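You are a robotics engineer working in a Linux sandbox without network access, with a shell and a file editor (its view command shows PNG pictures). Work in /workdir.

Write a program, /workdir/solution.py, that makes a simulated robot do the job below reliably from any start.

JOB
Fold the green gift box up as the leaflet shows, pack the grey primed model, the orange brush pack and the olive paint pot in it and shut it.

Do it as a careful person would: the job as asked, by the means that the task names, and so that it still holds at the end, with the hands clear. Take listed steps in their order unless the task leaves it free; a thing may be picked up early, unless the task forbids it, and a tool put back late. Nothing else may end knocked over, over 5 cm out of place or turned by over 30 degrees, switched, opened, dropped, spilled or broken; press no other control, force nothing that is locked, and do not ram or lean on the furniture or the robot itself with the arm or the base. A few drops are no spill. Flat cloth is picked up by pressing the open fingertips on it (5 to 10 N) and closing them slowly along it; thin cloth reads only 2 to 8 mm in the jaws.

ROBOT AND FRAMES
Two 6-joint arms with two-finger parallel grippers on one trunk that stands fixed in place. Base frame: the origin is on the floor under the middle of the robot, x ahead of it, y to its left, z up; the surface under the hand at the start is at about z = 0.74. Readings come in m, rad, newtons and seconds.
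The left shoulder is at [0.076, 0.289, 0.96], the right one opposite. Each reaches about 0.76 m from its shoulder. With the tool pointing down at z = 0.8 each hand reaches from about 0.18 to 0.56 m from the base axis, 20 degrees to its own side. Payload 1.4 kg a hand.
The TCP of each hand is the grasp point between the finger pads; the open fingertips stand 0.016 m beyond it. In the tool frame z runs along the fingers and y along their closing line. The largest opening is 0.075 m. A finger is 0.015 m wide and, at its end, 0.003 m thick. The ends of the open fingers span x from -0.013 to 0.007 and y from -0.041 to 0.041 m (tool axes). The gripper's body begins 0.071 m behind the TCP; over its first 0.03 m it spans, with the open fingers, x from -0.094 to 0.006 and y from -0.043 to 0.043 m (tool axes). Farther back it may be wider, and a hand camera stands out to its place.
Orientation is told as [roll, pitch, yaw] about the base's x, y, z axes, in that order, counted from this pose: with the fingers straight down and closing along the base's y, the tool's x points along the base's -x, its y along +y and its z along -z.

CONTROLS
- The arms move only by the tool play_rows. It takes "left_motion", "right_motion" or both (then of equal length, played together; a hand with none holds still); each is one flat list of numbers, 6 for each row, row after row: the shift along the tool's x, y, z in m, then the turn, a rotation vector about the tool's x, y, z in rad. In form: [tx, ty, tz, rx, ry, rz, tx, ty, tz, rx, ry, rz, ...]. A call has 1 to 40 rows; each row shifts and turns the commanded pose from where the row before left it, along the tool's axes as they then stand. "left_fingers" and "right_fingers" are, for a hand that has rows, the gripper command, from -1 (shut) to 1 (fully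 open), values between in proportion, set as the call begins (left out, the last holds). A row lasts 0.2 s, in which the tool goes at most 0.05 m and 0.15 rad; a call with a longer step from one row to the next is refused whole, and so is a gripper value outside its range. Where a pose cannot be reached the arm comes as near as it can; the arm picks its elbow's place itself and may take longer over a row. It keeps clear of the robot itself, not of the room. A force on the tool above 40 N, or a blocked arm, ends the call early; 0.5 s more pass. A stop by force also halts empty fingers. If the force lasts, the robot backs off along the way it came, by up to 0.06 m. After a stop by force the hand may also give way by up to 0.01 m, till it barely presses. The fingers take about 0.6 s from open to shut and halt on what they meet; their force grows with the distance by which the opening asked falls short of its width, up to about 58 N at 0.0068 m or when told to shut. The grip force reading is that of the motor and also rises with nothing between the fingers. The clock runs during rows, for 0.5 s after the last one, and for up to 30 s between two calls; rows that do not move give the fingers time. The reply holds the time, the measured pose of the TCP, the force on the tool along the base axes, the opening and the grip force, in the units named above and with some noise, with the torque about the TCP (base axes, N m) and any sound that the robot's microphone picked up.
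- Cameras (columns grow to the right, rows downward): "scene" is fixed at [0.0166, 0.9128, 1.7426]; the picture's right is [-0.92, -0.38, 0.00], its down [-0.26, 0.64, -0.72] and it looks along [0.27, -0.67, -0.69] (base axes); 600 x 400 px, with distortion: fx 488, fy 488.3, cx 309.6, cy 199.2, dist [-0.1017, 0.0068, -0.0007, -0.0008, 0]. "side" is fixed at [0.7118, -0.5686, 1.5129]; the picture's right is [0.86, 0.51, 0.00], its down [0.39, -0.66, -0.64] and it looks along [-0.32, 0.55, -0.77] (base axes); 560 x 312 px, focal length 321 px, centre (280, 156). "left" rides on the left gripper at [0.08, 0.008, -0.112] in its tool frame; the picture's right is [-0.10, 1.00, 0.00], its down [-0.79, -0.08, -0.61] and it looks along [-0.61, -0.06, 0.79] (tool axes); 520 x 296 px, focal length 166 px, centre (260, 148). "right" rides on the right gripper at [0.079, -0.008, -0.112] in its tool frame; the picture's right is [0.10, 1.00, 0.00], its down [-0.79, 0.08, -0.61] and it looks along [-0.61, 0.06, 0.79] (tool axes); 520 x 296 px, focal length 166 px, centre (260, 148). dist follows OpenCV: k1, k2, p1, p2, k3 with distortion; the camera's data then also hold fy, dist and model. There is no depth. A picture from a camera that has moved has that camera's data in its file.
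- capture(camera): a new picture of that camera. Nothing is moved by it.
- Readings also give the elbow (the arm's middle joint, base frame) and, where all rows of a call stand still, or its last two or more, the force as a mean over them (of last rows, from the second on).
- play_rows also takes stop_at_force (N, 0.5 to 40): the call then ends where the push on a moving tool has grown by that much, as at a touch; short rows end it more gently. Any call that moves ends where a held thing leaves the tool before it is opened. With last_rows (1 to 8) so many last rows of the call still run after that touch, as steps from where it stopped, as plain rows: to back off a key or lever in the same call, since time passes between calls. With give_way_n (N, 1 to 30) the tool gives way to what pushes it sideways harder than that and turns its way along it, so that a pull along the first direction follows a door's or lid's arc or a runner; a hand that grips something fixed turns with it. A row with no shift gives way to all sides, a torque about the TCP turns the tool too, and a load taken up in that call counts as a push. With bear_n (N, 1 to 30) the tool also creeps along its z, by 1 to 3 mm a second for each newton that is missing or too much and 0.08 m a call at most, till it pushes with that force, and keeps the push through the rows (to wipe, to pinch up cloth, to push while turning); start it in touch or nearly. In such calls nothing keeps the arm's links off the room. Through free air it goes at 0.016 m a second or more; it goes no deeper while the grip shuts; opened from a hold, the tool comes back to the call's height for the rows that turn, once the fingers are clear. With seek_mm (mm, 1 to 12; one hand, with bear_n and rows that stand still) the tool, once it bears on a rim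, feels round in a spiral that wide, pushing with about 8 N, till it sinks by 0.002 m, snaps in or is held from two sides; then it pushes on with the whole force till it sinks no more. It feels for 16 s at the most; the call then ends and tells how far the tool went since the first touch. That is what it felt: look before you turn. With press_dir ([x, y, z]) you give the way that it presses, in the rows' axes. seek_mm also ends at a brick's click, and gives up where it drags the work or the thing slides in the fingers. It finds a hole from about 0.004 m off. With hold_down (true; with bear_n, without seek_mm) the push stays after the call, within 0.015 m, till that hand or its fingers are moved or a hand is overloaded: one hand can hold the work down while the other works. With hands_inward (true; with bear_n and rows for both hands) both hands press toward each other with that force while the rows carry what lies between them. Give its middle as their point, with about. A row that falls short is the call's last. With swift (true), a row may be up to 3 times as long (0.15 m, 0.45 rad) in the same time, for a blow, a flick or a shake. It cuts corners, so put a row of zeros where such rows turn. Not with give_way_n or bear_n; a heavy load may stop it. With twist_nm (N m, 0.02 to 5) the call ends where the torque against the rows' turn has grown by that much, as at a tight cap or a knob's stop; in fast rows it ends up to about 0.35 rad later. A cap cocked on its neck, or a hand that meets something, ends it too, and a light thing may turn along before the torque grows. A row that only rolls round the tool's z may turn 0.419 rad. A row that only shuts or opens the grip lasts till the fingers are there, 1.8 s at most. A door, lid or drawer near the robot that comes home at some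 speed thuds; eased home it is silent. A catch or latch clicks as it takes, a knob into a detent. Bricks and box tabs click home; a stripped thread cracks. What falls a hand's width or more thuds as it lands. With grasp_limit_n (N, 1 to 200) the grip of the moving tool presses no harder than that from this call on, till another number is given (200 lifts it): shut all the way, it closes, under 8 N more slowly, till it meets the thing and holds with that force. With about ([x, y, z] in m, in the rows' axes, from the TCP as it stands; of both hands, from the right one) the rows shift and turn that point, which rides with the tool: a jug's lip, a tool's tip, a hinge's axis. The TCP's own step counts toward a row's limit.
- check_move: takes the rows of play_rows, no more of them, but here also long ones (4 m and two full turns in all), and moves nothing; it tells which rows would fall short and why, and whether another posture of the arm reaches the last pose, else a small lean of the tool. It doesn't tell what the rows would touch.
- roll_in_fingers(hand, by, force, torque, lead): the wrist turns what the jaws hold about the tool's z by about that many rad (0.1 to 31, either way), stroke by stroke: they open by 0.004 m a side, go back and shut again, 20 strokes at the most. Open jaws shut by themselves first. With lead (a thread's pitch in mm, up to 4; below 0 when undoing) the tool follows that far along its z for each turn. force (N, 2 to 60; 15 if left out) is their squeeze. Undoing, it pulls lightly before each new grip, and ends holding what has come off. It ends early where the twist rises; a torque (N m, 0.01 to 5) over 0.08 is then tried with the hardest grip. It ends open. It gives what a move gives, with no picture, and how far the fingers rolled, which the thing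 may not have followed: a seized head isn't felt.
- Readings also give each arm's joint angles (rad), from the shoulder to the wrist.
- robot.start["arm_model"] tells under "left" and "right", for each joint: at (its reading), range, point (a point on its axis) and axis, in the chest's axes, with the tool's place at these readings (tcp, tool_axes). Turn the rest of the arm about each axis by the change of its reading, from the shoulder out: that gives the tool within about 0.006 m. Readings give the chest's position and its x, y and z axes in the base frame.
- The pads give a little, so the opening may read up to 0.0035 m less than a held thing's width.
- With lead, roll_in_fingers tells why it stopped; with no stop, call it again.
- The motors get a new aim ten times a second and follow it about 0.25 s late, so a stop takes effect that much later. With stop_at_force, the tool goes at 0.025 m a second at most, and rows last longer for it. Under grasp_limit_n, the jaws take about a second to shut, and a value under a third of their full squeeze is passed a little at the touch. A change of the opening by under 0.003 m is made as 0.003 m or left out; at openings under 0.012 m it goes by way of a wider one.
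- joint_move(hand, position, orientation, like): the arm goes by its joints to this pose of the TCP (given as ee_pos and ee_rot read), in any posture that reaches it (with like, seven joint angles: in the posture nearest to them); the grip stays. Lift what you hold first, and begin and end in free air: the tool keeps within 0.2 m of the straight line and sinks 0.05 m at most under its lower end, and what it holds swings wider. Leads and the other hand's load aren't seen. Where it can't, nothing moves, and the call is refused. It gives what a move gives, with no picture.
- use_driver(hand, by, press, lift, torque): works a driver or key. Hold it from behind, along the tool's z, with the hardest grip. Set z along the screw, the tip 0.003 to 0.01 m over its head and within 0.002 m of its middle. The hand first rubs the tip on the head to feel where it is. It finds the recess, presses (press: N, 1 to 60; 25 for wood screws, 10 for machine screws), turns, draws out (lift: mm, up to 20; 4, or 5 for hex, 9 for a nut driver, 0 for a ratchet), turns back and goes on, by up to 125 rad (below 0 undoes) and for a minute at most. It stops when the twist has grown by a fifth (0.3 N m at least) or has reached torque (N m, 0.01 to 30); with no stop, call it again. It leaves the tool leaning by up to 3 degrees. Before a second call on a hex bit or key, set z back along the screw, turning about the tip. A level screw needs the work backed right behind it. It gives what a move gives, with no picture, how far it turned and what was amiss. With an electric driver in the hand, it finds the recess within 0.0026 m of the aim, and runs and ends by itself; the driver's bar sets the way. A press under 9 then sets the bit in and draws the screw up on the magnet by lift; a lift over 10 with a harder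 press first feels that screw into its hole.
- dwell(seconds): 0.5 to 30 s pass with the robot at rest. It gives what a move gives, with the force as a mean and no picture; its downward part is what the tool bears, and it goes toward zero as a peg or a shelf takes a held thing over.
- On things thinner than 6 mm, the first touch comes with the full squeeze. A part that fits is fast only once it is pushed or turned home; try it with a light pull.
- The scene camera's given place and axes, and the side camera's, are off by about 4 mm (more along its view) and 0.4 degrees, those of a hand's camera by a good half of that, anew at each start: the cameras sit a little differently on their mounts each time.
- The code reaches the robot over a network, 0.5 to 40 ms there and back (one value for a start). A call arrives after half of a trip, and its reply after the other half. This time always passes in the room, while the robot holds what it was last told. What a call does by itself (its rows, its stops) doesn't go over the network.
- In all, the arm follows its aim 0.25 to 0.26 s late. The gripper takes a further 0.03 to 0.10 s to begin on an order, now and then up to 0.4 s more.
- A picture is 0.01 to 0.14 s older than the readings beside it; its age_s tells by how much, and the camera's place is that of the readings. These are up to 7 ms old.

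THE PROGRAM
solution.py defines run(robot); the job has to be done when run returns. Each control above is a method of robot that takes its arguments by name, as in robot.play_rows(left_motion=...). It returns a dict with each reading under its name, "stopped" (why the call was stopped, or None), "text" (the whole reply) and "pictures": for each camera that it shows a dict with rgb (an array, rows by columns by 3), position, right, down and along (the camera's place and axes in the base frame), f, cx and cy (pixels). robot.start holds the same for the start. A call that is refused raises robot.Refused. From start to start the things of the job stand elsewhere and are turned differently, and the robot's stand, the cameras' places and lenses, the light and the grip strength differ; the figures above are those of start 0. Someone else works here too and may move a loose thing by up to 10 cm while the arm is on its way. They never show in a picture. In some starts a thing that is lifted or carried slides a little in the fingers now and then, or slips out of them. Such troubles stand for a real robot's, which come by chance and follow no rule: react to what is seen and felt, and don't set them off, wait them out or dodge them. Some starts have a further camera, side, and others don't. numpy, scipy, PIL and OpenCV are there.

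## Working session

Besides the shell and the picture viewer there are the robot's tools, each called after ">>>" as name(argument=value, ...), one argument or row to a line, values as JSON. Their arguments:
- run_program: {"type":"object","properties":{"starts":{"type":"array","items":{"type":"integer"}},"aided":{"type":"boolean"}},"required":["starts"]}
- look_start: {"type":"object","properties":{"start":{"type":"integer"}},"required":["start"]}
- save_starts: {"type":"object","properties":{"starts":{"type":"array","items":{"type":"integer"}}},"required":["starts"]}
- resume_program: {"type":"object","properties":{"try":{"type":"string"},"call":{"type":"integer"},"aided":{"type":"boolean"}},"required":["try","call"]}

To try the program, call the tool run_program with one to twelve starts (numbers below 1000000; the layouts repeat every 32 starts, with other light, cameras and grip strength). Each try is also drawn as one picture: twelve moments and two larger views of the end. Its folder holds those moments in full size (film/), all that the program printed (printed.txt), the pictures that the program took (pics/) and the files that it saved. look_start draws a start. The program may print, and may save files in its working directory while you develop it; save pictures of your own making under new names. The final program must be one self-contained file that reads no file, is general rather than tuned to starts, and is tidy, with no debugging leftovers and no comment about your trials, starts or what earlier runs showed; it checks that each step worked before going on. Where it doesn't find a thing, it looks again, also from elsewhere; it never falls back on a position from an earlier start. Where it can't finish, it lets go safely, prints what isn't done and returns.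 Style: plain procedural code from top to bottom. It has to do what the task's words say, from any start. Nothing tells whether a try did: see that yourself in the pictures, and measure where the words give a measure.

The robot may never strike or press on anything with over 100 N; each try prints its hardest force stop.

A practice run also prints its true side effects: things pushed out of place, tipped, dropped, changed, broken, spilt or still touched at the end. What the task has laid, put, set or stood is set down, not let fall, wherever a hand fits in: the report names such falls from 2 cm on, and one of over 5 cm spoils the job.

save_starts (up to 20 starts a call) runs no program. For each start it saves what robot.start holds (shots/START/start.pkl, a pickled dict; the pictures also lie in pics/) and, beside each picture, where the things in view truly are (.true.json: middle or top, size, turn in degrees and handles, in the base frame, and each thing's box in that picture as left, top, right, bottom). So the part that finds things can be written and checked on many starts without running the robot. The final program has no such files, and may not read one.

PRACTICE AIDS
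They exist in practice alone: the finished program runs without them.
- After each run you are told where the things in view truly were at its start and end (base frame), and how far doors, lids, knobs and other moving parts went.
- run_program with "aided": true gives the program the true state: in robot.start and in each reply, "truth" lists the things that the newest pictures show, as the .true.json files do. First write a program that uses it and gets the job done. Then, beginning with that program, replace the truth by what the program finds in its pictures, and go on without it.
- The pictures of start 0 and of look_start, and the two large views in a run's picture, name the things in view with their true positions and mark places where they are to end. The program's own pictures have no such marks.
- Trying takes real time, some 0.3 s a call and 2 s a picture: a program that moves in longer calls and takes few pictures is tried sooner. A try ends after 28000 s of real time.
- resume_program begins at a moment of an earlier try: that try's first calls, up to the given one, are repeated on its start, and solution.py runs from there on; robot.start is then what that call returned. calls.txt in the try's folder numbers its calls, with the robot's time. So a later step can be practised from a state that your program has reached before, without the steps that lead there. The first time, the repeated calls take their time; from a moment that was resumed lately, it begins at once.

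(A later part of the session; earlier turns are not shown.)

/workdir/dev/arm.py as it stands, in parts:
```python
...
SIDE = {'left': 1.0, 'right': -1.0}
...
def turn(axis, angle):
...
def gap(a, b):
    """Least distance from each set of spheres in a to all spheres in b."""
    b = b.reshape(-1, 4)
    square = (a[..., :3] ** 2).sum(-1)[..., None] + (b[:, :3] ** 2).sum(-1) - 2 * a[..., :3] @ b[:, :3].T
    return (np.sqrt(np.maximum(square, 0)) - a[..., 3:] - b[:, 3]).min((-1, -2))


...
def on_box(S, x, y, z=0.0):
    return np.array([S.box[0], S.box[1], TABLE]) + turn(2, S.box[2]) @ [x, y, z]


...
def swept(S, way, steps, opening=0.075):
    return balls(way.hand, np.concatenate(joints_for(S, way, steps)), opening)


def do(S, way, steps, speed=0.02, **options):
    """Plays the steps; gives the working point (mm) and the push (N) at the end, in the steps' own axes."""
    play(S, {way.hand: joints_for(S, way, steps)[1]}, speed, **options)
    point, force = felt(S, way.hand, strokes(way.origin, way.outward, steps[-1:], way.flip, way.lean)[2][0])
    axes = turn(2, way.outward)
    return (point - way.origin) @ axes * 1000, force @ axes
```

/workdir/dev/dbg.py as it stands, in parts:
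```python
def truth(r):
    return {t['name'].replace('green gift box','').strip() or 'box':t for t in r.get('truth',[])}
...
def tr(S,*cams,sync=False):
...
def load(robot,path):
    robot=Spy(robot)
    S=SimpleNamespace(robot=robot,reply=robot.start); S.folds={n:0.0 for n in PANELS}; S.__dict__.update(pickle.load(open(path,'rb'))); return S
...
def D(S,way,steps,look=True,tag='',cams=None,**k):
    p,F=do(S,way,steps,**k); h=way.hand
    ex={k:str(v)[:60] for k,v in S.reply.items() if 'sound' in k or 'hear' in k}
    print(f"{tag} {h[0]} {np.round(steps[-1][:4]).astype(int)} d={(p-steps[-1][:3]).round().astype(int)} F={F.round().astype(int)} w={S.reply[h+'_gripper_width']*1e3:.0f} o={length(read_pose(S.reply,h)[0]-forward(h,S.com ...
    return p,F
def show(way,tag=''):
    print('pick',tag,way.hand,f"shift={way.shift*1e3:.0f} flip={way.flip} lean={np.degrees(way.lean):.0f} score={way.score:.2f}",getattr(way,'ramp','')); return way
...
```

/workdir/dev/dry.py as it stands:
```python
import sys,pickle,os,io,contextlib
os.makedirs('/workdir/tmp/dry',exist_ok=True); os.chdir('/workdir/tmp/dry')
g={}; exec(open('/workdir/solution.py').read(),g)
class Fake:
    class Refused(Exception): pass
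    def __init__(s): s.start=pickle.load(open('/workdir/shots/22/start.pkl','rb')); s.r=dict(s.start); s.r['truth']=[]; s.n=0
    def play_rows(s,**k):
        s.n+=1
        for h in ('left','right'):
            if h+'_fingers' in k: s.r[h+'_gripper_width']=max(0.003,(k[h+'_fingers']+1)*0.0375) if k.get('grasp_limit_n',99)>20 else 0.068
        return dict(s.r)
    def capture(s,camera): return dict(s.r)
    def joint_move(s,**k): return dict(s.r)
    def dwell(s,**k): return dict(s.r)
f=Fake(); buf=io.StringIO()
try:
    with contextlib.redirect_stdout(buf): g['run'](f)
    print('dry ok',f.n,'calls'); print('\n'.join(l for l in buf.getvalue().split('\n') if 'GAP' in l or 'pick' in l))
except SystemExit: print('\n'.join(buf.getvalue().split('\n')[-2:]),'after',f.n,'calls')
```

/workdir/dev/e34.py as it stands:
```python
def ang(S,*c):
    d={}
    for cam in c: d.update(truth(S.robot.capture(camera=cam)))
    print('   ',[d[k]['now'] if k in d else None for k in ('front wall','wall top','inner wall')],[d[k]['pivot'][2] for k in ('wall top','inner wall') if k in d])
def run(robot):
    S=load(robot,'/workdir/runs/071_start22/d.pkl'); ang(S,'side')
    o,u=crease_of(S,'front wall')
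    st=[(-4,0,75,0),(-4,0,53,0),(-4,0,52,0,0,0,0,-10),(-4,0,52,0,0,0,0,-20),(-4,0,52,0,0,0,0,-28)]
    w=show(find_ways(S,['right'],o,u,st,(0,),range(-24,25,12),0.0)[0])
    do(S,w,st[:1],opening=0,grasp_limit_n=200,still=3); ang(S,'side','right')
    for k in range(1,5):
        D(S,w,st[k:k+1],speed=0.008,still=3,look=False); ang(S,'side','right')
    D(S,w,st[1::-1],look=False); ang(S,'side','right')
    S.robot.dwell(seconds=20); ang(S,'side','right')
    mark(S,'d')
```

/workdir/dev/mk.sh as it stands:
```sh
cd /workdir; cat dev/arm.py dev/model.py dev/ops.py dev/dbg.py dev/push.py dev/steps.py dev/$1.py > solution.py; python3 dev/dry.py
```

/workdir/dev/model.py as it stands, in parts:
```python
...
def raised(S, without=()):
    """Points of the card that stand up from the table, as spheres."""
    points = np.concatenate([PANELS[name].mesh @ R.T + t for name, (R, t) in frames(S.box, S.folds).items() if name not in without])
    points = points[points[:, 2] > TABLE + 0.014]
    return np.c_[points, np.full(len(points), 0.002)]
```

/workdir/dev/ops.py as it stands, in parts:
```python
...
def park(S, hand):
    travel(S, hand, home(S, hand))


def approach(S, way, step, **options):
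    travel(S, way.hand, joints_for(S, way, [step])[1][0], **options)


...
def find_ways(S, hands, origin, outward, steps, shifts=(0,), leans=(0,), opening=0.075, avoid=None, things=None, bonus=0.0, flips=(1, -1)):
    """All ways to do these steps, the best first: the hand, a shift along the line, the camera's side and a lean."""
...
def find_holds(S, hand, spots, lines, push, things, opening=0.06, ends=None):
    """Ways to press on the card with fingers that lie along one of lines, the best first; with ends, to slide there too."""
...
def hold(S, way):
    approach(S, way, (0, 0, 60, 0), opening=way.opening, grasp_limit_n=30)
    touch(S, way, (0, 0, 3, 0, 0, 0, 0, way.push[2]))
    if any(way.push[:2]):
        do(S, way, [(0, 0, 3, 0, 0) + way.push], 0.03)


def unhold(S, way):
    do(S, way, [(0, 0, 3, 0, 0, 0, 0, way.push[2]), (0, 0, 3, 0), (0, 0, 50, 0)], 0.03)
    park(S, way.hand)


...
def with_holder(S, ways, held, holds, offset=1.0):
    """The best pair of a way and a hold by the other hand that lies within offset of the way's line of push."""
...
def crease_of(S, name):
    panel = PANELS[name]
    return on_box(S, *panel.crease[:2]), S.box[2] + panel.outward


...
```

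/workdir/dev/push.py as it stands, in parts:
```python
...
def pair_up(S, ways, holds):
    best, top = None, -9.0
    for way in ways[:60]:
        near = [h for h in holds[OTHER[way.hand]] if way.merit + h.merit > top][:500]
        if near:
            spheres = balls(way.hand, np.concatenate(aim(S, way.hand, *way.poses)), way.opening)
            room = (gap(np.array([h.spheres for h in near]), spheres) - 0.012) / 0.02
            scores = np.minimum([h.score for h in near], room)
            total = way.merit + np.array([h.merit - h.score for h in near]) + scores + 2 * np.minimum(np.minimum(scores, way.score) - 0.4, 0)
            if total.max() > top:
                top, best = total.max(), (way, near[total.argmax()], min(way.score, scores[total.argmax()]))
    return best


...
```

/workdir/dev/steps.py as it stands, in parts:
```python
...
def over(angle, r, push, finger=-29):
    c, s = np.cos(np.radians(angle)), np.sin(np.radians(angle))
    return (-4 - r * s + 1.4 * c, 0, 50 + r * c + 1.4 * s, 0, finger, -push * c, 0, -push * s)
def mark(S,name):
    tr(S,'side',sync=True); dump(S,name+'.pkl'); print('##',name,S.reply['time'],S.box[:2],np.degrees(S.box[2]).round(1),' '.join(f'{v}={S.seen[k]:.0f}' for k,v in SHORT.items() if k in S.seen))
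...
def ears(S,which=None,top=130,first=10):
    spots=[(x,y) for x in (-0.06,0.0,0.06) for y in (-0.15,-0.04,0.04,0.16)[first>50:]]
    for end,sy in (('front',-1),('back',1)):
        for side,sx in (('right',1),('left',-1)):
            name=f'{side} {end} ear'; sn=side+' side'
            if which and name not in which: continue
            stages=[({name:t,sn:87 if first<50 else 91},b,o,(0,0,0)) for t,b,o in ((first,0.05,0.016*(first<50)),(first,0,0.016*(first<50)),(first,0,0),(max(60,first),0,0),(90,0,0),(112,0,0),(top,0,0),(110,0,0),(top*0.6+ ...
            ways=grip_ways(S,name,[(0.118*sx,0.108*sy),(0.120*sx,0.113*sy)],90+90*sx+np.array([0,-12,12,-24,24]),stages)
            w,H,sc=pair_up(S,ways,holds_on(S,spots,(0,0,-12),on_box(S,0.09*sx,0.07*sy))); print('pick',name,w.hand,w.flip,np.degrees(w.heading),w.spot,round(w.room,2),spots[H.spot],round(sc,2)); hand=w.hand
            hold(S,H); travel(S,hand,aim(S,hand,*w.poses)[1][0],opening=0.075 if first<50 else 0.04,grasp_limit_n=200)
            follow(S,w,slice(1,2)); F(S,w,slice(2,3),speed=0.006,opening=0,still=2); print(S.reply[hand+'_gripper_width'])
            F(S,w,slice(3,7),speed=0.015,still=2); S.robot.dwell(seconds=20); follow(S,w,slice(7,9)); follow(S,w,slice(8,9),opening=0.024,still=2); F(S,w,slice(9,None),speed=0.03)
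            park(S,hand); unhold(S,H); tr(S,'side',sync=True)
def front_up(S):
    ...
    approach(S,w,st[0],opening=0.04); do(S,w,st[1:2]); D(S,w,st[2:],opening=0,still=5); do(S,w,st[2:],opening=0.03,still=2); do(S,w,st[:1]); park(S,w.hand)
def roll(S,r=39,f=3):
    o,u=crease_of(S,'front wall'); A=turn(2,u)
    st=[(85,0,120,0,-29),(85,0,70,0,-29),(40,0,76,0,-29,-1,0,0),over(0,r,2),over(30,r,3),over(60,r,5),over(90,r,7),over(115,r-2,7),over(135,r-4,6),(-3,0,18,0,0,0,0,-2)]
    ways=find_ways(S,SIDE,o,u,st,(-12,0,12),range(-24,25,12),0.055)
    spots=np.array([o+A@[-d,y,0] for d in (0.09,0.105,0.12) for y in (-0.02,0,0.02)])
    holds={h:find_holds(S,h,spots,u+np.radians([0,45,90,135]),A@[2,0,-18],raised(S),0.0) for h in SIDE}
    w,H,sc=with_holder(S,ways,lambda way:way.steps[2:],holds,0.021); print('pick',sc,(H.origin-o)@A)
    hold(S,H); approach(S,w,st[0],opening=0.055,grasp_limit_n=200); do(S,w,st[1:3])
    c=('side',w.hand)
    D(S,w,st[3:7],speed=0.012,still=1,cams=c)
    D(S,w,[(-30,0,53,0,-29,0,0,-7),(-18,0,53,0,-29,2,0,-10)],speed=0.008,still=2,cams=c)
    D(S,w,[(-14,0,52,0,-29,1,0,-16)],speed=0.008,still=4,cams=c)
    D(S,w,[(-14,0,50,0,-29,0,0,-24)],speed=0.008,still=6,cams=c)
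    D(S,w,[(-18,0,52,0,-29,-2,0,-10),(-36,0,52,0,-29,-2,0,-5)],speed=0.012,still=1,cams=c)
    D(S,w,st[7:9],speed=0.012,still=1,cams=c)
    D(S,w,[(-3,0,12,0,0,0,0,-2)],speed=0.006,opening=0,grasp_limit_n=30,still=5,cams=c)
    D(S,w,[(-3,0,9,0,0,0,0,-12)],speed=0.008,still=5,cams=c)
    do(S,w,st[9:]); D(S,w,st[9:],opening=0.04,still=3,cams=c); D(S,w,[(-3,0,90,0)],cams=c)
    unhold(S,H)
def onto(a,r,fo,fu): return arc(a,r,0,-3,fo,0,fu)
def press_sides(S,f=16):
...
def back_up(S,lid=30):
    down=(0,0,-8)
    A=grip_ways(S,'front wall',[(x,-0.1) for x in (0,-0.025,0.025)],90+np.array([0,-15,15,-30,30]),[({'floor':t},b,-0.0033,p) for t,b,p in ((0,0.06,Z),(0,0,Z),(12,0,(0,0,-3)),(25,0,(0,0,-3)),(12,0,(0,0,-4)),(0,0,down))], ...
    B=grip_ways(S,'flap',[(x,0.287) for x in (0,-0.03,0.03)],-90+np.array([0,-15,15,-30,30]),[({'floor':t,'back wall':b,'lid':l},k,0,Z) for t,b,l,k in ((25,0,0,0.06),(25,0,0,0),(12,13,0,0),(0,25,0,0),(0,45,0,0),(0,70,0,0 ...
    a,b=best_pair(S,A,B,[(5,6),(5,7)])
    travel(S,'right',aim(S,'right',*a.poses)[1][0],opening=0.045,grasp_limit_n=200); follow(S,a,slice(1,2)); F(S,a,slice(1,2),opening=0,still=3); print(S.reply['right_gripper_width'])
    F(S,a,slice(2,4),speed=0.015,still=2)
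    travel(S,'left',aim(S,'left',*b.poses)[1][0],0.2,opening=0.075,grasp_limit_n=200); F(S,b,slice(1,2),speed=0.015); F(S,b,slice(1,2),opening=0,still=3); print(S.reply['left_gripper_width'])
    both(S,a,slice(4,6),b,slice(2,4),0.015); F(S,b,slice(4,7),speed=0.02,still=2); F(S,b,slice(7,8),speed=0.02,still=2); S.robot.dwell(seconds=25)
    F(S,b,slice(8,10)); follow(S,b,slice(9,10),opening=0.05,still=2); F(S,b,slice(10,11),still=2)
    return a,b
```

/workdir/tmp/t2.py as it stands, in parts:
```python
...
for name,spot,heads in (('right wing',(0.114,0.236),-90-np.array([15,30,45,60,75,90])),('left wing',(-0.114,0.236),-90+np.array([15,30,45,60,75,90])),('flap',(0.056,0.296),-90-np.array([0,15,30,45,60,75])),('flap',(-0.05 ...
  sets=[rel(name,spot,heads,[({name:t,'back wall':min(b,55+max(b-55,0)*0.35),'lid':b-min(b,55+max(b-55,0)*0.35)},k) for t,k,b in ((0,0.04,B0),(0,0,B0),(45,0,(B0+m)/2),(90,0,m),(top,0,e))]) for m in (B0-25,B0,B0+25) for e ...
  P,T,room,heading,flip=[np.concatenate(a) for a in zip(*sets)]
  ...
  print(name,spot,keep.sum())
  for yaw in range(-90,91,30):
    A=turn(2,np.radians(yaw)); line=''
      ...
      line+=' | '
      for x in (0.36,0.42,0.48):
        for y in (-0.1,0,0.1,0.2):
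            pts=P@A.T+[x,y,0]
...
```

```bash
cd /workdir; grep " 552.3 s" runs/067_start22/calls.txt; python3 - <<'EOF'
s=open('dev/steps.py').read()
s=s.replace("for y in (-0.15,-0.04,0.04,0.16)[first>50:]]","for y in (-0.15,-0.04,0.04,0.16)]")
a=s.index("def roll(S"); b=s.index("def onto(")
s=s[:a]+'''def roll(S,r=39):
    o,u=crease_of(S,'front wall'); A=turn(2,u)
    st=[(85,0,120,0,-29),(85,0,70,0,-29),(40,0,76,0,-29,-1,0,0),over(0,r,2),over(30,r,3),over(60,r,5),over(90,r,7),(-30,0,53,0,-29,0,0,-7),(-18,0,53,0,-29,2,0,-10),(-14,0,52,0,-29,1,0,-16),(-18,0,25,0,-29,3,0,-6),(-3,0,16,0,0,0,0,-4),(-3,0,14,0,0,0,0,-10)]
    ways=find_ways(S,['right'],o,u,st,(20,35),range(-24,25,12),0.055)
    spots=np.array([o+A@[-d,y,0] for d in (0.09,0.105,0.12) for y in (0,0.02,0.04)])
    holds={h:find_holds(S,h,spots,u+np.radians([0,45,90,135]),A@[2,0,-18],raised(S),0.0) for h in SIDE}
    w,H,sc=with_holder(S,ways,lambda way:way.steps[2:],holds,0.021); print('pick',sc,(H.origin-o)@A,w.shift,w.flip,w.lean)
    P=[]
    for tilt in (20,30,40):
        ps=[(0,0,85,tilt),(0,0,54,tilt),(0,0,52,tilt,0,0,0,-12),(0,0,52,tilt,0,0,0,-22),(0,0,52,tilt,0,0,0,-32)]
        for x in (-0.04,-0.06):
            for p in find_ways(S,['left'],on_box(S,x,-0.072),S.box[2]+np.pi,ps,(0,),(-12,0,12),0.0,swept(S,w,st[-2:],0.01)): P.append((p.merit-0.005*tilt,len(P),p))
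    p=show(max(P)[2]); print('pick',p.steps[0],gap(swept(S,p,p.steps,0).reshape(1,-1,4),swept(S,w,st[-2:],0.01)))
    hold(S,H); approach(S,w,st[0],opening=0.055,grasp_limit_n=200); do(S,w,st[1:3])
    c=('side',w.hand)
    D(S,w,st[3:7],speed=0.012,still=1,cams=c)
    do(S,w,st[7:9],speed=0.008,still=2); D(S,w,st[9:10],speed=0.008,still=20,cams=c)
    D(S,w,st[10:12],speed=0.006,opening=0,grasp_limit_n=20,still=8,cams=c)
    D(S,w,st[12:],still=3,cams=c)
    do(S,H,[(0,0,3,0,0,0,0,H.push[2]),(0,0,3,0),(0,0,90,0)],0.03); approach(S,p,p.steps[0])
    for k in range(1,5):
        D(S,p,p.steps[k:k+1],speed=0.01,still=3,cams=('side','left'))
        if 'heard' in S.reply: break
    do(S,p,p.steps[1::-1]); park(S,'left')
    do(S,w,[(-3,0,16,0)]); D(S,w,[(-3,0,16,0)],opening=0.04,still=3,cams=c); D(S,w,[(-3,0,90,0)],cams=c)
'''+s[b:]
open('dev/steps.py','w').write(s)
s=open('dev/push.py').read()
s=s.replace("spheres) - 0.012) / 0.02","spheres) - 0.025) / 0.02")
open('dev/push.py','w').write(s)
EOF
cat > dev/e35.py <<'EOF'
def run(robot):
    S=load(robot,'/workdir/runs/067_start22/b.pkl')
    ears(S,('left back ear','right back ear'),148,77); mark(S,'b')
    front_up(S); mark(S,'c')
    roll(S); mark(S,'d')
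    a,b=back_up(S,0); park(S,'left'); S.a=a
    mark(S,'e')
EOF
sh dev/mk.sh e35
```

```text
247 552.3 s play_rows
248 552.3 s capture
249 552.3 s captureTraceback (most recent call last):
  File "/workdir/dev/dry.py", line 17, in <module>
    with contextlib.redirect_stdout(buf): g['run'](f)
                                          ~~~~~~~~^^^
  File "<string>", line 757, in run
  File "<string>", line 745, in back_up
  File "<string>", line 736, in best_pair
ValueError: max() iterable argument is empty
```

```bash
cd /workdir; python3 - <<'EOF'
s=open('dev/dry.py').read()
s+="except Exception as e:\n    import traceback; print('\\n'.join(l for l in buf.getvalue().split('\\n') if 'pick' in l)); print(traceback.format_exc()[-400:])\n"
open('dev/dry.py','w').write(s)
EOF
sh dev/mk.sh e35
```

```text
pick right back ear left -1 204.0 1 1.0 (-0.06, -0.15) 1.0
pick left back ear left -1 0.0 1 1.0 (0.06, -0.15) 1.0
pick 0.4409881776828822
pick  left shift=20 flip=1 lean=0 score=1.00 
pick 0.6290624923987109 [-0.12  0.    0.  ] 0.02 -1 0.0
pick  left shift=0 flip=-1 lean=0 score=-0.35 
pick (0, 0, 85, 20) [-0.066]
Traceback (most recent call last):
  File "/workdir/dev/dry.py", line 17, in <module>
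    with contextlib.redirect_stdout(buf): g['run'](f)
                                          ~~~~~~~~^^^
  File "<string>", line 757, in run
  File "<string>", line 745, in back_up
  File "<string>", line 736, in best_pair
ValueError: max() iterable argument is empty
```

```bash
cd /workdir; cat > tmp/t3.py <<'EOF'
exec(''.join(open(f'/workdir/dev/{n}.py').read() for n in ('arm','model','ops','dbg','push','steps')))
S=SimpleNamespace(**pickle.load(open('/workdir/runs/067_start22/c.pkl','rb')))
o,u=crease_of(S,'front wall'); A=turn(2,u); r=39
st=[(85,0,120,0,-29),(85,0,70,0,-29),(40,0,76,0,-29,-1,0,0),over(0,r,2),over(30,r,3),over(60,r,5),over(90,r,7),(-30,0,53,0,-29,0,0,-7),(-18,0,53,0,-29,2,0,-10),(-14,0,52,0,-29,1,0,-16),(-18,0,25,0,-29,3,0,-6),(-3,0,16,0,0,0,0,-4),(-3,0,14,0,0,0,0,-10)]
ways=[w for w in find_ways(S,['right'],o,u,st,(-50,-20,20,50),range(-24,25,12),0.055) if w.score>0.3]
for w in ways:
    P=[]
    for tilt in (-45,-30,-15,0,15,30,45):
        ps=[(0,0,85,tilt),(0,0,54,tilt),(0,0,52,tilt,0,0,0,-30)]
        for x in (-0.065,-0.04,0.04,0.065):
            for p in find_ways(S,['left'],on_box(S,x,-0.072),S.box[2]+np.pi,ps,(0,),(-30,-15,0,15,30),0.0):
                if p.score>0.2: P.append((gap(swept(S,p,ps,0).reshape(1,-1,4),swept(S,w,st[-2:],0.01))[0],tilt,x,p.flip,round(np.degrees(p.lean)),round(p.score,1)))
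    P.sort(reverse=True); P0=[p for p in P if p[4]==0]
    print(w.shift,w.flip,round(np.degrees(w.lean)),round(w.score,1),'|',np.round(P[0],3),np.round(P0[0],3))
EOF
python3 tmp/t3.py
```

```text
-0.02 -1 0 1.0 | [-0.04   0.    -0.065 -1.    15.     0.6  ] [ -0.042 -15.     -0.065  -1.      0.      0.6  ]
0.02 -1 0 1.0 | [ -0.032 -15.     -0.065  -1.      0.      0.6  ] [ -0.032 -15.     -0.065  -1.      0.      0.6  ]
-0.05 -1 0 1.0 | [-0.05  15.    -0.065 -1.    30.     0.3  ] [ -0.05  -15.     -0.065  -1.      0.      0.6  ]
0.05 -1 0 1.0 | [ -0.034 -15.     -0.065  -1.      0.      0.6  ] [ -0.034 -15.     -0.065  -1.      0.      0.6  ]
-0.02 -1 -12 1.0 | [ -0.041 -15.     -0.065  -1.      0.      0.6  ] [ -0.041 -15.     -0.065  -1.      0.      0.6  ]
-0.02 -1 12 1.0 | [-0.042 15.    -0.065 -1.    30.     0.3  ] [ -0.057 -15.     -0.065  -1.      0.      0.6  ]
0.02 -1 12 1.0 | [ -0.037 -15.     -0.065  -1.      0.      0.6  ] [ -0.037 -15.     -0.065  -1.      0.      0.6  ]
-0.05 -1 -12 1.0 | [ -0.045 -15.     -0.065  -1.      0.      0.6  ] [ -0.045 -15.     -0.065  -1.      0.      0.6  ]
0.05 -1 12 1.0 | [ -0.027 -15.     -0.065  -1.      0.      0.6  ] [ -0.027 -15.     -0.065  -1.      0.      0.6  ]
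0.02 -1 24 1.0 | [-0.038 15.    -0.065 -1.    30.     0.3  ] [ -0.061 -15.     -0.065  -1.      0.      0.6  ]
0.05 -1 24 1.0 | [ -0.039 -15.     -0.065  -1.      0.      0.6  ] [ -0.039 -15.     -0.065  -1.      0.      0.6  ]
0.02 -1 -12 0.8 | [ -0.039 -15.     -0.065  -1.      0.      0.6  ] [ -0.039 -15.     -0.065  -1.      0.      0.6  ]
-0.05 -1 12 0.8 | [-0.037 30.    -0.065 -1.    15.     0.3  ] [-0.069  0.    -0.04  -1.     0.     1.   ]
-0.05 -1 -24 0.8 | [-0.05   0.    -0.065 -1.    15.     0.6  ] [ -0.052 -15.     -0.065  -1.      0.      0.6  ]
-0.02 -1 24 0.4 | [-0.036 15.    -0.04  -1.    15.     1.   ] [-0.059 15.    -0.065 -1.     0.     0.8  ]
```

```bash
cd /workdir; python3 - <<'EOF'
s=open('dev/steps.py').read()
a=s.index("def roll(S"); b=s.index("def onto(")
s=s[:a]+'''def roll(S,r=39):
    o,u=crease_of(S,'front wall'); A=turn(2,u)
    st=[(85,0,120,0,-29),(85,0,70,0,-29),(40,0,76,0,-29,-1,0,0),over(0,r,2),over(30,r,3),over(60,r,5),over(90,r,7),(-30,0,53,0,-29,0,0,-7),(-18,0,53,0,-29,2,0,-10),(-14,0,52,0,-29,1,0,-16),(-18,0,25,0,-29,3,0,-6),(-3,0,20,0,0,0,0,-2),(-3,0,10,0,0,0,0,-24)]
    ways=find_ways(S,['right'],o,u,st,(0,-12,12),range(-24,25,12),0.055)
    spots=np.array([o+A@[-d,y,0] for d in (0.09,0.105,0.12) for y in (-0.02,0,0.02)])
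    holds={h:find_holds(S,h,spots,u+np.radians([0,45,90,135]),A@[2,0,-18],raised(S),0.0) for h in SIDE}
    w,H,sc=with_holder(S,ways,lambda way:way.steps[2:],holds,0.021); print('pick',sc,(H.origin-o)@A,w.shift,w.flip,w.lean)
    hold(S,H); approach(S,w,st[0],opening=0.055,grasp_limit_n=200); do(S,w,st[1:3])
    c=('side',w.hand)
    D(S,w,st[3:7],speed=0.012,still=1,cams=c)
    do(S,w,st[7:9],speed=0.008,still=2); D(S,w,st[9:10],speed=0.008,still=30,cams=c)
    D(S,w,st[10:12],speed=0.006,opening=0,grasp_limit_n=24,still=12,cams=c)
    D(S,w,st[12:],speed=0.01,still=8,cams=c)
    do(S,w,[(-3,0,12,0)]); D(S,w,[(-3,0,12,0)],opening=0.02,still=2,cams=c); D(S,w,[(-3,0,64,0)],cams=c)
    D(S,w,[(-4,0,62,0)],opening=0,grasp_limit_n=200,still=2,cams=c)
    for f in (0,10,20,30):
        D(S,w,[(-4,0,52,0,0,0,0,-f)],speed=0.01,still=2,cams=c)
        if 'heard' in S.reply: break
    D(S,w,[(-4,0,52,0),(-3,0,90,0)],cams=c); unhold(S,H)
'''+s[b:]
open('dev/steps.py','w').write(s)
EOF
sh dev/mk.sh e35 | head -5
```

```text
pick right back ear left -1 204.0 1 1.0 (-0.06, -0.15) 1.0
pick left back ear left -1 0.0 1 1.0 (0.06, -0.15) 1.0
pick 0.4409881776828822
pick  left shift=20 flip=1 lean=0 score=1.00 
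pick 1.0 [-0.12 -0.02  0.  ] 0.0 -1 -0.20943951023931956
```

>>> resume_program(
  try="067_start22",
  call=249,
  aided=true,
)

```text
start 22: the program ran to its end; ended at 827 s after 158 calls; force stops 0; side effects: gift front is still touched; gift inner is still touched; picture: runs/076_start22/film.png
truly, at the start (base frame, m): green gift box middle [0.38, 0.076, 0.741], turned 2.0 degrees; grey primed model middle [0.477, -0.145, 0.757], turned -62.0 degrees; green gift box inside top [0.38, 0.078, 0.743], turned 2.0 degrees; orange brush pack middle [0.321, -0.212, 0.75], turned 0.0 degrees; olive paint pot middle [0.309, -0.15, 0.756], turned -64.0 degrees; green gift box left side middle [0.264, 0.073, 0.741], turned to 0.0 degrees (shut 90.0, open 0.0); green gift box left back ear middle [0.261, 0.173, 0.741], turned to 0.0 degrees (shut 90.0, open 0.0); green gift box back wall middle [0.377, 0.177, 0.741], turned to -0.0 degrees (shut 90.0, open 0.0); green gift box inner wall middle [0.384, -0.081, 0.741], turned to -0.0 degrees (shut 90.0, open 0.0); green gift box wall top middle [0.383, -0.053, 0.741], turned to -0.0 degrees (shut 90.0, open 0.0); green gift box left front ear middle [0.267, -0.03, 0.741], turned to -0.0 degrees (shut 90.0, open 0.0); green gift box front wall middle [0.383, -0.025, 0.741], turned to -0.0 degrees (shut 90.0, open 0.0); green gift box left lid wing middle [0.268, 0.273, 0.741], turned to 0.0 degrees (shut 90.0, open 0.0); green gift box lid middle [0.374, 0.273, 0.741], turned to 0.0 degrees (shut 90.0, open 0.0); green gift box right side middle [0.496, 0.079, 0.741], turned to 0.0 degrees (shut 90.0, open 0.0); green gift box right back ear middle [0.493, 0.18, 0.741], turned to 0.0 degrees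 (shut 90.0, open 0.0)
truly, at the end (base frame, m): green gift box middle [0.387, 0.058, 0.742], turned 0.0 degrees; grey primed model middle [0.477, -0.145, 0.757], turned -62.0 degrees; green gift box inside top [0.387, 0.059, 0.743], turned 0.0 degrees; orange brush pack middle [0.321, -0.212, 0.75], turned 0.0 degrees; olive paint pot middle [0.305, -0.142, 0.756], turned -61.0 degrees; green gift box wall top middle [0.388, -0.016, 0.792], turned to 70.2 degrees (shut 90.0, open 0.0); green gift box inner wall middle [0.388, -0.013, 0.769], turned to 109.9 degrees (shut 90.0, open 0.0); green gift box front wall middle [0.388, -0.019, 0.766], turned to 90.0 degrees (shut 90.0, open 0.0); green gift box left side middle [0.296, 0.057, 0.766], turned to 91.0 degrees (shut 90.0, open 0.0); green gift box right side middle [0.478, 0.058, 0.766], turned to 91.0 degrees (shut 90.0, open 0.0); green gift box left back ear middle [0.323, 0.131, 0.766], turned to 88.5 degrees (shut 90.0, open 0.0); green gift box right back ear middle [0.45, 0.132, 0.766], turned to 88.3 degrees (shut 90.0, open 0.0); green gift box back wall middle [0.387, 0.154, 0.757], turned to 36.7 degrees (shut 90.0, open 0.0); green gift box lid flap middle [0.386, 0.29, 0.885], turned to -0.7 degrees (shut 90.0, open 0.0); green gift box left lid wing middle [0.281, 0.226, 0.824], turned to 1.2 degrees (shut 90.0, open 0.0); green gift box lid middle [0.386, 0.225, 0.822], turned to 7.3 degrees (shut 90.0, open 0.0)
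truly, parts that move: green gift box left side turns from 90 (shut) to 0 (open) degrees: 0 at the start, 0 to 92.1 on the way, 91 at the end; green gift box left back ear turns from 90 (shut) to 0 (open) degrees: 0 at the start, 0 to 147.9 on the way, 88.5 at the end; green gift box back wall turns from 90 (shut) to 0 (open) degrees: -0 at the start, -1.8 to 78.1 on the way, 36.7 at the end; green gift box inner wall turns from 90 (shut) to 0 (open) degrees: -0 at the start, -1.2 to 110.7 on the way, 109.9 at the end; green gift box wall top turns from 90 (shut) to 0 (open) degrees: -0 at the start, -1.3 to 76.5 on the way, 70.2 at the end; green gift box left front ear turns from 90 (shut) to 0 (open) degrees: -0 at the start, -28.2 to 131.2 on the way, 89.6 at the end; green gift box front wall turns from 90 (shut) to 0 (open) degrees: -0 at the start, -7.6 to 90.5 on the way, 90 at the end; green gift box left lid wing turns from 90 (shut) to 0 (open) degrees: 0 at the start, 0 to 1.3 on the way, 1.2 at the end
 9:None d=[2 -2 -5] F=[-1 0 3]   RB=88
pick left back ear left -1 0.0 1 1.0 (0.06, -0.15) 1.0
l 2:3 d=[-2 0 -1] F=[0 0 1]  
0.0022
l 3:7 d=[0 0 -1] F=[0 0 0]   LB=148 FW=-4 IW=2
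l 9:None d=[0 -1 -7] F=[0 0 4]   LB=88 FW=0 IW=0
## b 647.6 [0.385 0.049] -1.8 LS=88 RS=90 LF=78 RF=78 LB=88 RB=88 FW=0 WT=0 IW=0 BW=0 LID=0 LW=3
pick -0.07081913916393076
 l [1 0 27 -3] d=[0 -1 -2] F=[1 -1 2] w=2 o=2  
 l [0 0 71 -3] d=[1 -1 -4] F=[0 -1 3] w=2 o=4   LS=76 box=[-1 -2 -1 24]
 r [78 0 14 -46] d=[-16 13 24] F=[5 -1 -1] w=2 o=28   LS=86 FW=-8 WT=14 IW=36 BW=-2 box=[-2 14  3 31]
 r [40 0 62 -20] d=[-8 14 9] F=[-3 -2 3] w=2 o=28   LS=88 LF=87 RF=84 FW=61 WT=0 IW=7 BW=0 box=[ 5  6  2 -1]
 r [1 0 75 -2] d=[-2 12 5] F=[-5 -2 -1] w=2 o=35   RS=82 LF=90 RF=90 FW=90 IW=-1 box=[ 4  4  2 -1]
 LS=91 WT=2 IW=10 box=[ 2 -4  0  0]
pick  left shift=20 flip=1 lean=0 score=1.00 
 l [-1 0 29 3] d=[-2 1 -5] F=[0 0 1] w=2 o=5   RS=92 LF=88 FW=50 box=[-3  2  0  0]
## c 721.7 [0.384 0.047] -1.8 LS=91 RS=92 LF=88 RF=90 LB=88 RB=88 FW=50 WT=2 IW=10 BW=0 LID=0 LW=3
pick 0.7148819773661241 [-0.105 -0.02   0.   ] 0.0 -1 -0.20943951023931956
 r [-43 0 51 0] d=[2 0 -8] F=[0 0 -4] w=55 o=17   LF=90 RB=86 FW=90 WT=71 IW=33 box=[ 2  0  0 -1]
 r [-14 0 52 0] d=[0 4 -37] F=[3 0 -4] w=55 o=27   WT=76 IW=93
 r [-3 0 20 0] d=[2 4 -5] F=[0 -1 0] w=9 o=3   WT=69 IW=111 box=[ 5 -3  0 -1]
 r [-3 0 10 0] d=[1 4 4] F=[0 -1 -25] w=9 o=77  
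 r [-3 0 12 0] d=[2 5 2] F=[-1 -1 -1] w=20 o=5   IW=109
 r [-3 0 64 0] d=[3 1 -3] F=[0 0 1] w=20 o=4  
 r [-4 0 62 0] d=[2 -1 0] F=[0 0 0] w=0 o=2  
 r [-4 0 52 0] d=[1 1 4] F=[0 0 -1] w=0 o=4   RB=84
 r [-4 0 52 0] d=[0 3 -1] F=[0 -1 -10] w=0 o=30  
 r [-4 0 52 0] d=[1 3 -1] F=[0 0 -20] w=0 o=61   WT=72 IW=107
 r [-4 0 52 0] d=[2 2 -1] F=[0 0 -30] w=0 o=92  
 r [-3 0 90 0] d=[2 -3 -2] F=[0 0 1] w=0 o=3  
## d 774.7 [0.389 0.044] -1.8 LS=91 RS=92 LF=90 RF=90 LB=88 RB=86 FW=90 WT=72 IW=107 BW=0 LID=0 LW=3
pick right spot 0 head 90 flip 1 1.0 0.91
pick left spot 0 head -60 flip -1 1.0 0.91
r 1:2 d=[1 0 1] F=[0 0 0]   IW=108
0.0084
r 2:4 d=[0 -2 1] F=[0 1 -3]   box=[ 0 -9  0 31]
l 1:2 d=[0 -1 -3] F=[-1 1 1]  
l 1:2 d=[0 -1 -3] F=[-2 1 1]  
0.0022
l 4:7 d=[1 5 -4] F=[-1 -1 2]   BW=74 LID=22 FL=-3 box=[ 1 -1  0  0]
l 7:8 d=[1 5 -3] F=[-1 -1 1]   BW=77
l 8:10 d=[1 0 -1] F=[-1 1 1]   RB=88 WT=70 IW=110 LID=10 box=[ 0  2 -1  0]
l 10:11 d=[0 -2 -4] F=[-2 2 3]   BW=37 LID=7 FL=-1
## e 827.4 [0.389 0.046] -2.8 LS=91 RS=92 LF=90 RF=90 LB=88 RB=88 FW=90 WT=70 IW=110 BW=37 LID=7 LW=3 FL=-1
```

```bash
cd /workdir; grep " 721.7 s" runs/076_start22/calls.txt; python3 - <<'EOF'
s=open('dev/steps.py').read()
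a=s.index("def roll(S"); b=s.index("def onto(")
s=s[:a]+'''def ang(S,*c):
    d={}
    for cam in c: d.update(truth(S.robot.capture(camera=cam)))
    print('   ',[d[k]['now'] if k in d else None for k in ('front wall','wall top','inner wall')])
def upon(angle, r, normal, toward):
    c, s = np.cos(np.radians(angle)), np.sin(np.radians(angle))
    return (-r * s + 1.4 * c, 0, 50.5 + r * c + 1.4 * s, 0, -29, -normal * c + toward * s, 0, -normal * s - toward * c)
def roll(S):
    o,u=crease_of(S,'front wall'); A=turn(2,u)
    st=[(85,0,120,0,-29),(85,0,66,0,-29),(40,0,72,0,-29,-1,0,0),upon(0,36,3,0),upon(25,32,5,1.5),upon(45,24,7,3),upon(65,18,10,3),upon(85,17,13,2),upon(100,17,17,0),
        (-16,0,44,0,-29,2,0,-24),(-16,0,25,0,-29,3,0,-8),(-3,0,18,0,0,0,0,-4),(-3,0,12,0,0,0,0,-20)]
    ways=find_ways(S,['right'],o,u,st,(0,-12,12),range(-24,25,12),0.055)
    spots=np.array([o+A@[-d,y,0] for d in (0.09,0.105,0.12) for y in (-0.02,0,0.02)])
    holds={h:find_holds(S,h,spots,u+np.radians([0,45,90,135]),A@[2,0,-18],raised(S),0.0) for h in SIDE}
    w,H,sc=with_holder(S,ways,lambda way:way.steps[2:],holds,0.021); print('pick',sc,(H.origin-o)@A,w.shift,w.flip,w.lean)
    hold(S,H); approach(S,w,st[0],opening=0.055,grasp_limit_n=200); do(S,w,st[1:3])
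    c=('side',w.hand)
    for k in range(3,9): D(S,w,st[k:k+1],speed=0.01,still=1,cams=c)
    S.robot.dwell(seconds=10); ang(S,*c)
    D(S,w,st[9:10],speed=0.008,still=2,cams=c); D(S,w,st[10:11],speed=0.012,still=1,cams=c)
    D(S,w,st[11:12],speed=0.006,opening=0,grasp_limit_n=24,still=12,cams=c); ang(S,*c)
    D(S,w,st[12:],speed=0.01,still=4,cams=c); ang(S,*c)
    do(S,w,[(-3,0,12,0)]); D(S,w,[(-3,0,12,0)],opening=0.02,still=2,cams=c); ang(S,*c); D(S,w,[(-3,0,64,0)],cams=c); print(tr(S,'side',sync=True))
    w.origin=crease_of(S,'front wall')[0]+w.shift*A[:,1]
    D(S,w,[(-6,0,62,0)],opening=0,grasp_limit_n=200,still=2,cams=c)
    for f in (0,10,20,30):
        D(S,w,[(-6,0,52,0,0,0,0,-f)],speed=0.01,still=2,look=False); ang(S,*c)
        if 'heard' in S.reply: break
    D(S,w,[(-6,0,52,0),(-3,0,90,0)],cams=c); unhold(S,H)
'''+s[b:]
s=s.replace("""[({'floor':t,'back wall':b,'lid':l},k,0,Z) for t,b,l,k in""","""[({'floor':t,'back wall':b,'lid':l},k,0,turn(0,np.radians(b))@[0,3,1.5]*(t==0 and b!=54 and l==0 and k==0)) for t,b,l,k in""")
open('dev/steps.py','w').write(s)
EOF
cat > dev/e35.py <<'EOF'
def run(robot):
    S=load(robot,'/workdir/runs/076_start22/c.pkl')
    roll(S); mark(S,'d')
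    a,b=back_up(S,0); park(S,'left'); S.a=a
    mark(S,'e')
EOF
sh dev/mk.sh e35 | head -3
```

```text
328 721.7 s play_rows
329 721.7 s capture
dry ok 40 calls
pick 1.0 [-0.12 -0.    0.  ] 0.012 -1 0.0
pick right spot 0 head 60 flip 1 0.15 -0.05
```

>>> resume_program(
  try="076_start22",
  call=329,
  aided=true,
)

```text
start 22: the program ran to its end; ended at 832 s after 99 calls; force stops 0; side effects: gift front is still touched; gift inner is still touched; picture: runs/077_start22/film.png
truly, at the start (base frame, m): green gift box middle [0.38, 0.076, 0.741], turned 2.0 degrees; grey primed model middle [0.477, -0.145, 0.757], turned -62.0 degrees; green gift box inside top [0.38, 0.078, 0.743], turned 2.0 degrees; orange brush pack middle [0.321, -0.212, 0.75], turned 0.0 degrees; olive paint pot middle [0.309, -0.15, 0.756], turned -64.0 degrees; green gift box left side middle [0.264, 0.073, 0.741], turned to 0.0 degrees (shut 90.0, open 0.0); green gift box left back ear middle [0.261, 0.173, 0.741], turned to 0.0 degrees (shut 90.0, open 0.0); green gift box back wall middle [0.377, 0.177, 0.741], turned to -0.0 degrees (shut 90.0, open 0.0); green gift box inner wall middle [0.384, -0.081, 0.741], turned to -0.0 degrees (shut 90.0, open 0.0); green gift box wall top middle [0.383, -0.053, 0.741], turned to -0.0 degrees (shut 90.0, open 0.0); green gift box left front ear middle [0.267, -0.03, 0.741], turned to -0.0 degrees (shut 90.0, open 0.0); green gift box front wall middle [0.383, -0.025, 0.741], turned to -0.0 degrees (shut 90.0, open 0.0); green gift box left lid wing middle [0.268, 0.273, 0.741], turned to 0.0 degrees (shut 90.0, open 0.0); green gift box lid middle [0.374, 0.273, 0.741], turned to 0.0 degrees (shut 90.0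, open 0.0); green gift box right side middle [0.496, 0.079, 0.741], turned to 0.0 degrees (shut 90.0, open 0.0); green gift box right back ear middle [0.493, 0.18, 0.741], turned to 0.0 degrees (shut 90.0, open 0.0)
truly, at the end (base frame, m): green gift box middle [0.384, 0.056, 0.743], turned -1.0 degrees; grey primed model middle [0.477, -0.145, 0.757], turned -62.0 degrees; green gift box inside top [0.384, 0.057, 0.745], turned -1.0 degrees; orange brush pack middle [0.321, -0.212, 0.75], turned 0.0 degrees; olive paint pot middle [0.305, -0.142, 0.756], turned -61.0 degrees; green gift box wall top middle [0.384, -0.019, 0.791], turned to 81.4 degrees (shut 90.0, open 0.0); green gift box inner wall middle [0.384, -0.015, 0.767], turned to 99.0 degrees (shut 90.0, open 0.0); green gift box front wall middle [0.384, -0.022, 0.766], turned to 89.6 degrees (shut 90.0, open 0.0); green gift box left side middle [0.293, 0.056, 0.768], turned to 91.1 degrees (shut 90.0, open 0.0); green gift box right side middle [0.476, 0.054, 0.768], turned to 90.0 degrees (shut 90.0, open 0.0); green gift box left back ear middle [0.322, 0.13, 0.769], turned to 88.5 degrees (shut 90.0, open 0.0); green gift box right back ear middle [0.449, 0.128, 0.769], turned to 88.3 degrees (shut 90.0, open 0.0); green gift box back wall middle [0.385, 0.15, 0.761], turned to 41.8 degrees (shut 90.0, open 0.0); green gift box lid flap middle [0.387, 0.287, 0.89], turned to -0.7 degrees (shut 90.0, open 0.0); green gift box left lid wing middle [0.28, 0.223, 0.83], turned to 1.2 degrees (shut 90.0, open 0.0); green gift box lid middle [0.386, 0.22, 0.827], turned to 0.2 degrees (shut 90.0, open 0.0)
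truly, parts that move: green gift box left side turns from 90 (shut) to 0 (open) degrees: 0 at the start, 0 to 91.1 on the way, 91.1 at the end; green gift box left back ear turns from 90 (shut) to 0 (open) degrees: 0 at the start, 0 to 147.9 on the way, 88.5 at the end; green gift box back wall turns from 90 (shut) to 0 (open) degrees: -0 at the start, -1.8 to 87.9 on the way, 41.8 at the end; green gift box inner wall turns from 90 (shut) to 0 (open) degrees: -0 at the start, -1.2 to 108.8 on the way, 99 at the end; green gift box wall top turns from 90 (shut) to 0 (open) degrees: -0 at the start, -1.3 to 97 on the way, 81.4 at the end; green gift box left front ear turns from 90 (shut) to 0 (open) degrees: -0 at the start, -0 to 90.1 on the way, 89.6 at the end; green gift box front wall turns from 90 (shut) to 0 (open) degrees: -0 at the start, -7.6 to 90.5 on the way, 89.6 at the end; green gift box left lid wing turns from 90 (shut) to 0 (open) degrees: 0 at the start, 0 to 1.3 on the way, 1.2 at the end
pick 1.0 [-0.12 -0.    0.  ] 0.012 -1 0.0
 r [1 0 86 0] d=[-10 1 3] F=[-1 0 0] w=55 o=9   RS=90 LF=90 FW=90 WT=5 IW=12
 r [-12 0 80 0] d=[-11 1 3] F=[-2 0 -3] w=55 o=13   WT=13 IW=25
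 r [-16 0 68 0] d=[-8 1 3] F=[-2 0 -7] w=55 o=20   WT=23 IW=30
 r [-16 0 59 0] d=[-11 3 -6] F=[0 0 -7] w=55 o=28   WT=60
 r [-17 0 53 0] d=[-4 3 -10] F=[2 0 -9] w=55 o=42   FW=84 WT=86 IW=32
 r [-17 0 49 0] d=[1 2 -22] F=[5 -1 -9] w=56 o=54   FW=89 WT=97 IW=62
    [88.7, 97.0, 62.0]
 r [-16 0 44 0] d=[-8 2 -39] F=[6 -1 -9] w=56 o=68   IW=64
 r [-16 0 25 0] d=[-6 2 -19] F=[5 -1 0] w=56 o=40  
 r [-3 0 18 0] d=[3 -1 -9] F=[0 0 -1] w=10 o=4   WT=69 IW=109 box=[ 0 -5 -1 -1]
    [89.9, 69.4, 108.8]
 r [-3 0 12 0] d=[3 -1 -4] F=[0 0 -19] w=9 o=56   WT=78 IW=102
    [90.0, 78.1, 102.3]
 r [-3 0 12 0] d=[2 1 -1] F=[0 0 0] w=20 o=2   IW=100
    [89.5, 79.0, 100.0]
 r [-3 0 64 0] d=[3 1 -4] F=[0 0 1] w=20 o=5  

 r [-6 0 62 0] d=[2 0 -2] F=[0 0 1] w=0 o=2  
 r [-6 0 52 0] d=[1 2 3] F=[0 -1 -1] w=0 o=4  
    [89.5, 79.5, 99.5]
  >> play_rows 773.2 heard: click, click
 r [-6 0 52 0] d=[2 1 -1] F=[0 0 -9] w=0 o=28 {'heard': 'click, click'} 
    [89.5, 81.7, 97.4]
 r [-3 0 90 0] d=[0 0 -4] F=[0 0 2] w=0 o=4   WT=82 IW=97
## d 779.9 [0.384 0.041] -2.8 LS=91 RS=90 LF=90 RF=90 LB=88 RB=88 FW=89 WT=82 IW=97 BW=0 LID=0 LW=3
pick right spot 0 head 90 flip 1 1.0 0.91
pick left spot 0 head -60 flip -1 1.0 0.91
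r 1:2 d=[0 -1 1] F=[0 0 0]  
0.0086
r 2:4 d=[0 -2 1] F=[0 1 -3]   box=[ 0 -9  0 31]
l 1:2 d=[0 -1 -6] F=[-3 2 2]  
l 1:2 d=[1 -1 -4] F=[-4 2 1]  
0.0022
l 4:7 d=[5 -5 2] F=[-1 -1 3]   FW=90 BW=85 LID=9 FL=-5 box=[ 2  1 -1  2]
l 7:8 d=[5 -5 3] F=[-1 -1 3]   BW=87
l 8:10 d=[6 -1 4] F=[-1 1 1]   IW=99 LID=2 FL=-2 box=[ 2  3 -1  1]
l 10:11 d=[2 -3 -3] F=[-3 2 4]   BW=42 LID=0
## e 832.4 [0.386 0.044] -3.8 LS=91 RS=90 LF=90 RF=90 LB=88 RB=88 FW=90 WT=82 IW=99 BW=42 LID=0 LW=3 FL=-2
```

```bash
cd /workdir; tail -1 runs/077_start22/calls.txt; sed -i 's/for yaw in range(-90,91,30)/for yaw in range(-30,91,15)/; s/(0.36,0.42,0.48)/(0.38,0.42,0.46)/; s/(-0.1,0,0.1,0.2)/(0,0.06,0.12,0.18)/; s/(90,0,m)/(80,0,m)/' tmp/t2.py; for a in "108 42" "108 60"; do echo == $a; python3 tmp/t2.py $a; done
```

```text
428 832.4 s capture
== 108 42
right wing (0.114, 0.236) 90
  15  | 9... .... ....  | .... .... .... 
  30  | 999. 996. 990.  | .... .... .... 
  45  | 9999 9999 9999  | .... .... .... 
  60  | 9999 9999 9999  | .... .... .... 
  75  | 010. 7999 9999  | .... .... .... 
  90  | .... .... 4438  | .... .... .... 
left wing (-0.114, 0.236) 90
 -30  | 9999 5999 .699  | .... .... .... 
 -15  | ...6 6669 9999  | .... .... .... 
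   0  | .... .... 0..0  | .... .... .... 
  90  | .... .... .100  | .... .... 4... 
flap (0.056, 0.296) 90
   0  | 7... .... ....  | .... .... .... 
  15  | 994. 992. 99..  | .... .... .... 
  30  | 9999 9999 9999  | .... .... .... 
  45  | 9999 9999 9999  | .... .... .... 
  60  | 0... 9957 9999  | .... .... .... 
  75  | .... 3... 9739  | .... .... .... 
  90  | .... .... 91..  | .... .... 1... 
flap (-0.056, 0.296) 90
 -30  | 9999 9999 9999  | .... .... .... 
 -15  | 9999 9999 9999  | .... .... .... 
   0  | 9998 9999 9999  | .... .... .... 
  15  | 2999 9999 9999  | .... .... .... 
  30  | 1..4 6..9 9899  | .... .... .... 
  45  | .... 3... 99..  | .0.. 44.. 78.. 
  60  | .... .... .4..  | .000 1122 9998 
  75  | .... .... ....  | ..00 ..00 7777 
  90  | .... .... 1111  | .... .000 9999 
== 108 60
right wing (0.114, 0.236) 90
  15  | 5... .... ....  | .... .... .... 
  30  | 9990 995. 97..  | .... .... .... 
  45  | 9999 9999 9999  | .... .... .... 
  60  | 9999 9999 9999  | .... .... .... 
  75  | 9999 9999 9999  | .... .... .... 
  90  | 0.33 9999 9999  | .... .... .... 
left wing (-0.114, 0.236) 90
 -30  | 9999 6999 .599  | .... .... .... 
 -15  | ..88 9999 9999  | .... .... .... 
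   0  | 7... 9... 95.9  | .... .... .... 
  15  | 5... 66.. 990.  | .... 5... 9... 
  30  | 33.. 883. 9975  | 12.. 990. 1... 
  45  | 111. 3330 9999  | .... 5... .... 
  60  | 0... 4433 9999  | .... 6... 3... 
  75  | 4333 9999 9999  | .0.. ..0. 291. 
  90  | ..77 .199 .299  | 0... 9111 9500 
flap (0.056, 0.296) 90
   0  | .1.. .... ....  | .... .... .... 
  15  | .192 ..5. ....  | .... .... .... 
  30  | ..79 ..08 ....  | .... .... .... 
  45  | ..49 ...3 ....  | .... .... .... 
  60  | 3148 ...2 ....  | .... .... .... 
  75  | .... 9953 73..  | .... .... .... 
  90  | .... 7777 9999  | .... .... .... 
flap (-0.056, 0.296) 90
 -30  | 9999 9999 9999  | .... .... .... 
 -15  | 9999 9999 9999  | .... .... .... 
   0  | 9999 9999 9999  | .... .... .... 
  15  | 8997 9999 9999  | 70.. 91.. 95.. 
  30  | .899 2899 6999  | 9920 9970 9975 
  45  | .02. ..69 ..89  | 9999 9999 9999 
  60  | .... ..05 ...3  | 9999 9999 9999 
  75  | .... ...3 ....  | 9999 9999 9999 
  90  | .... ...2 ....  | .499 7799 9999 
```

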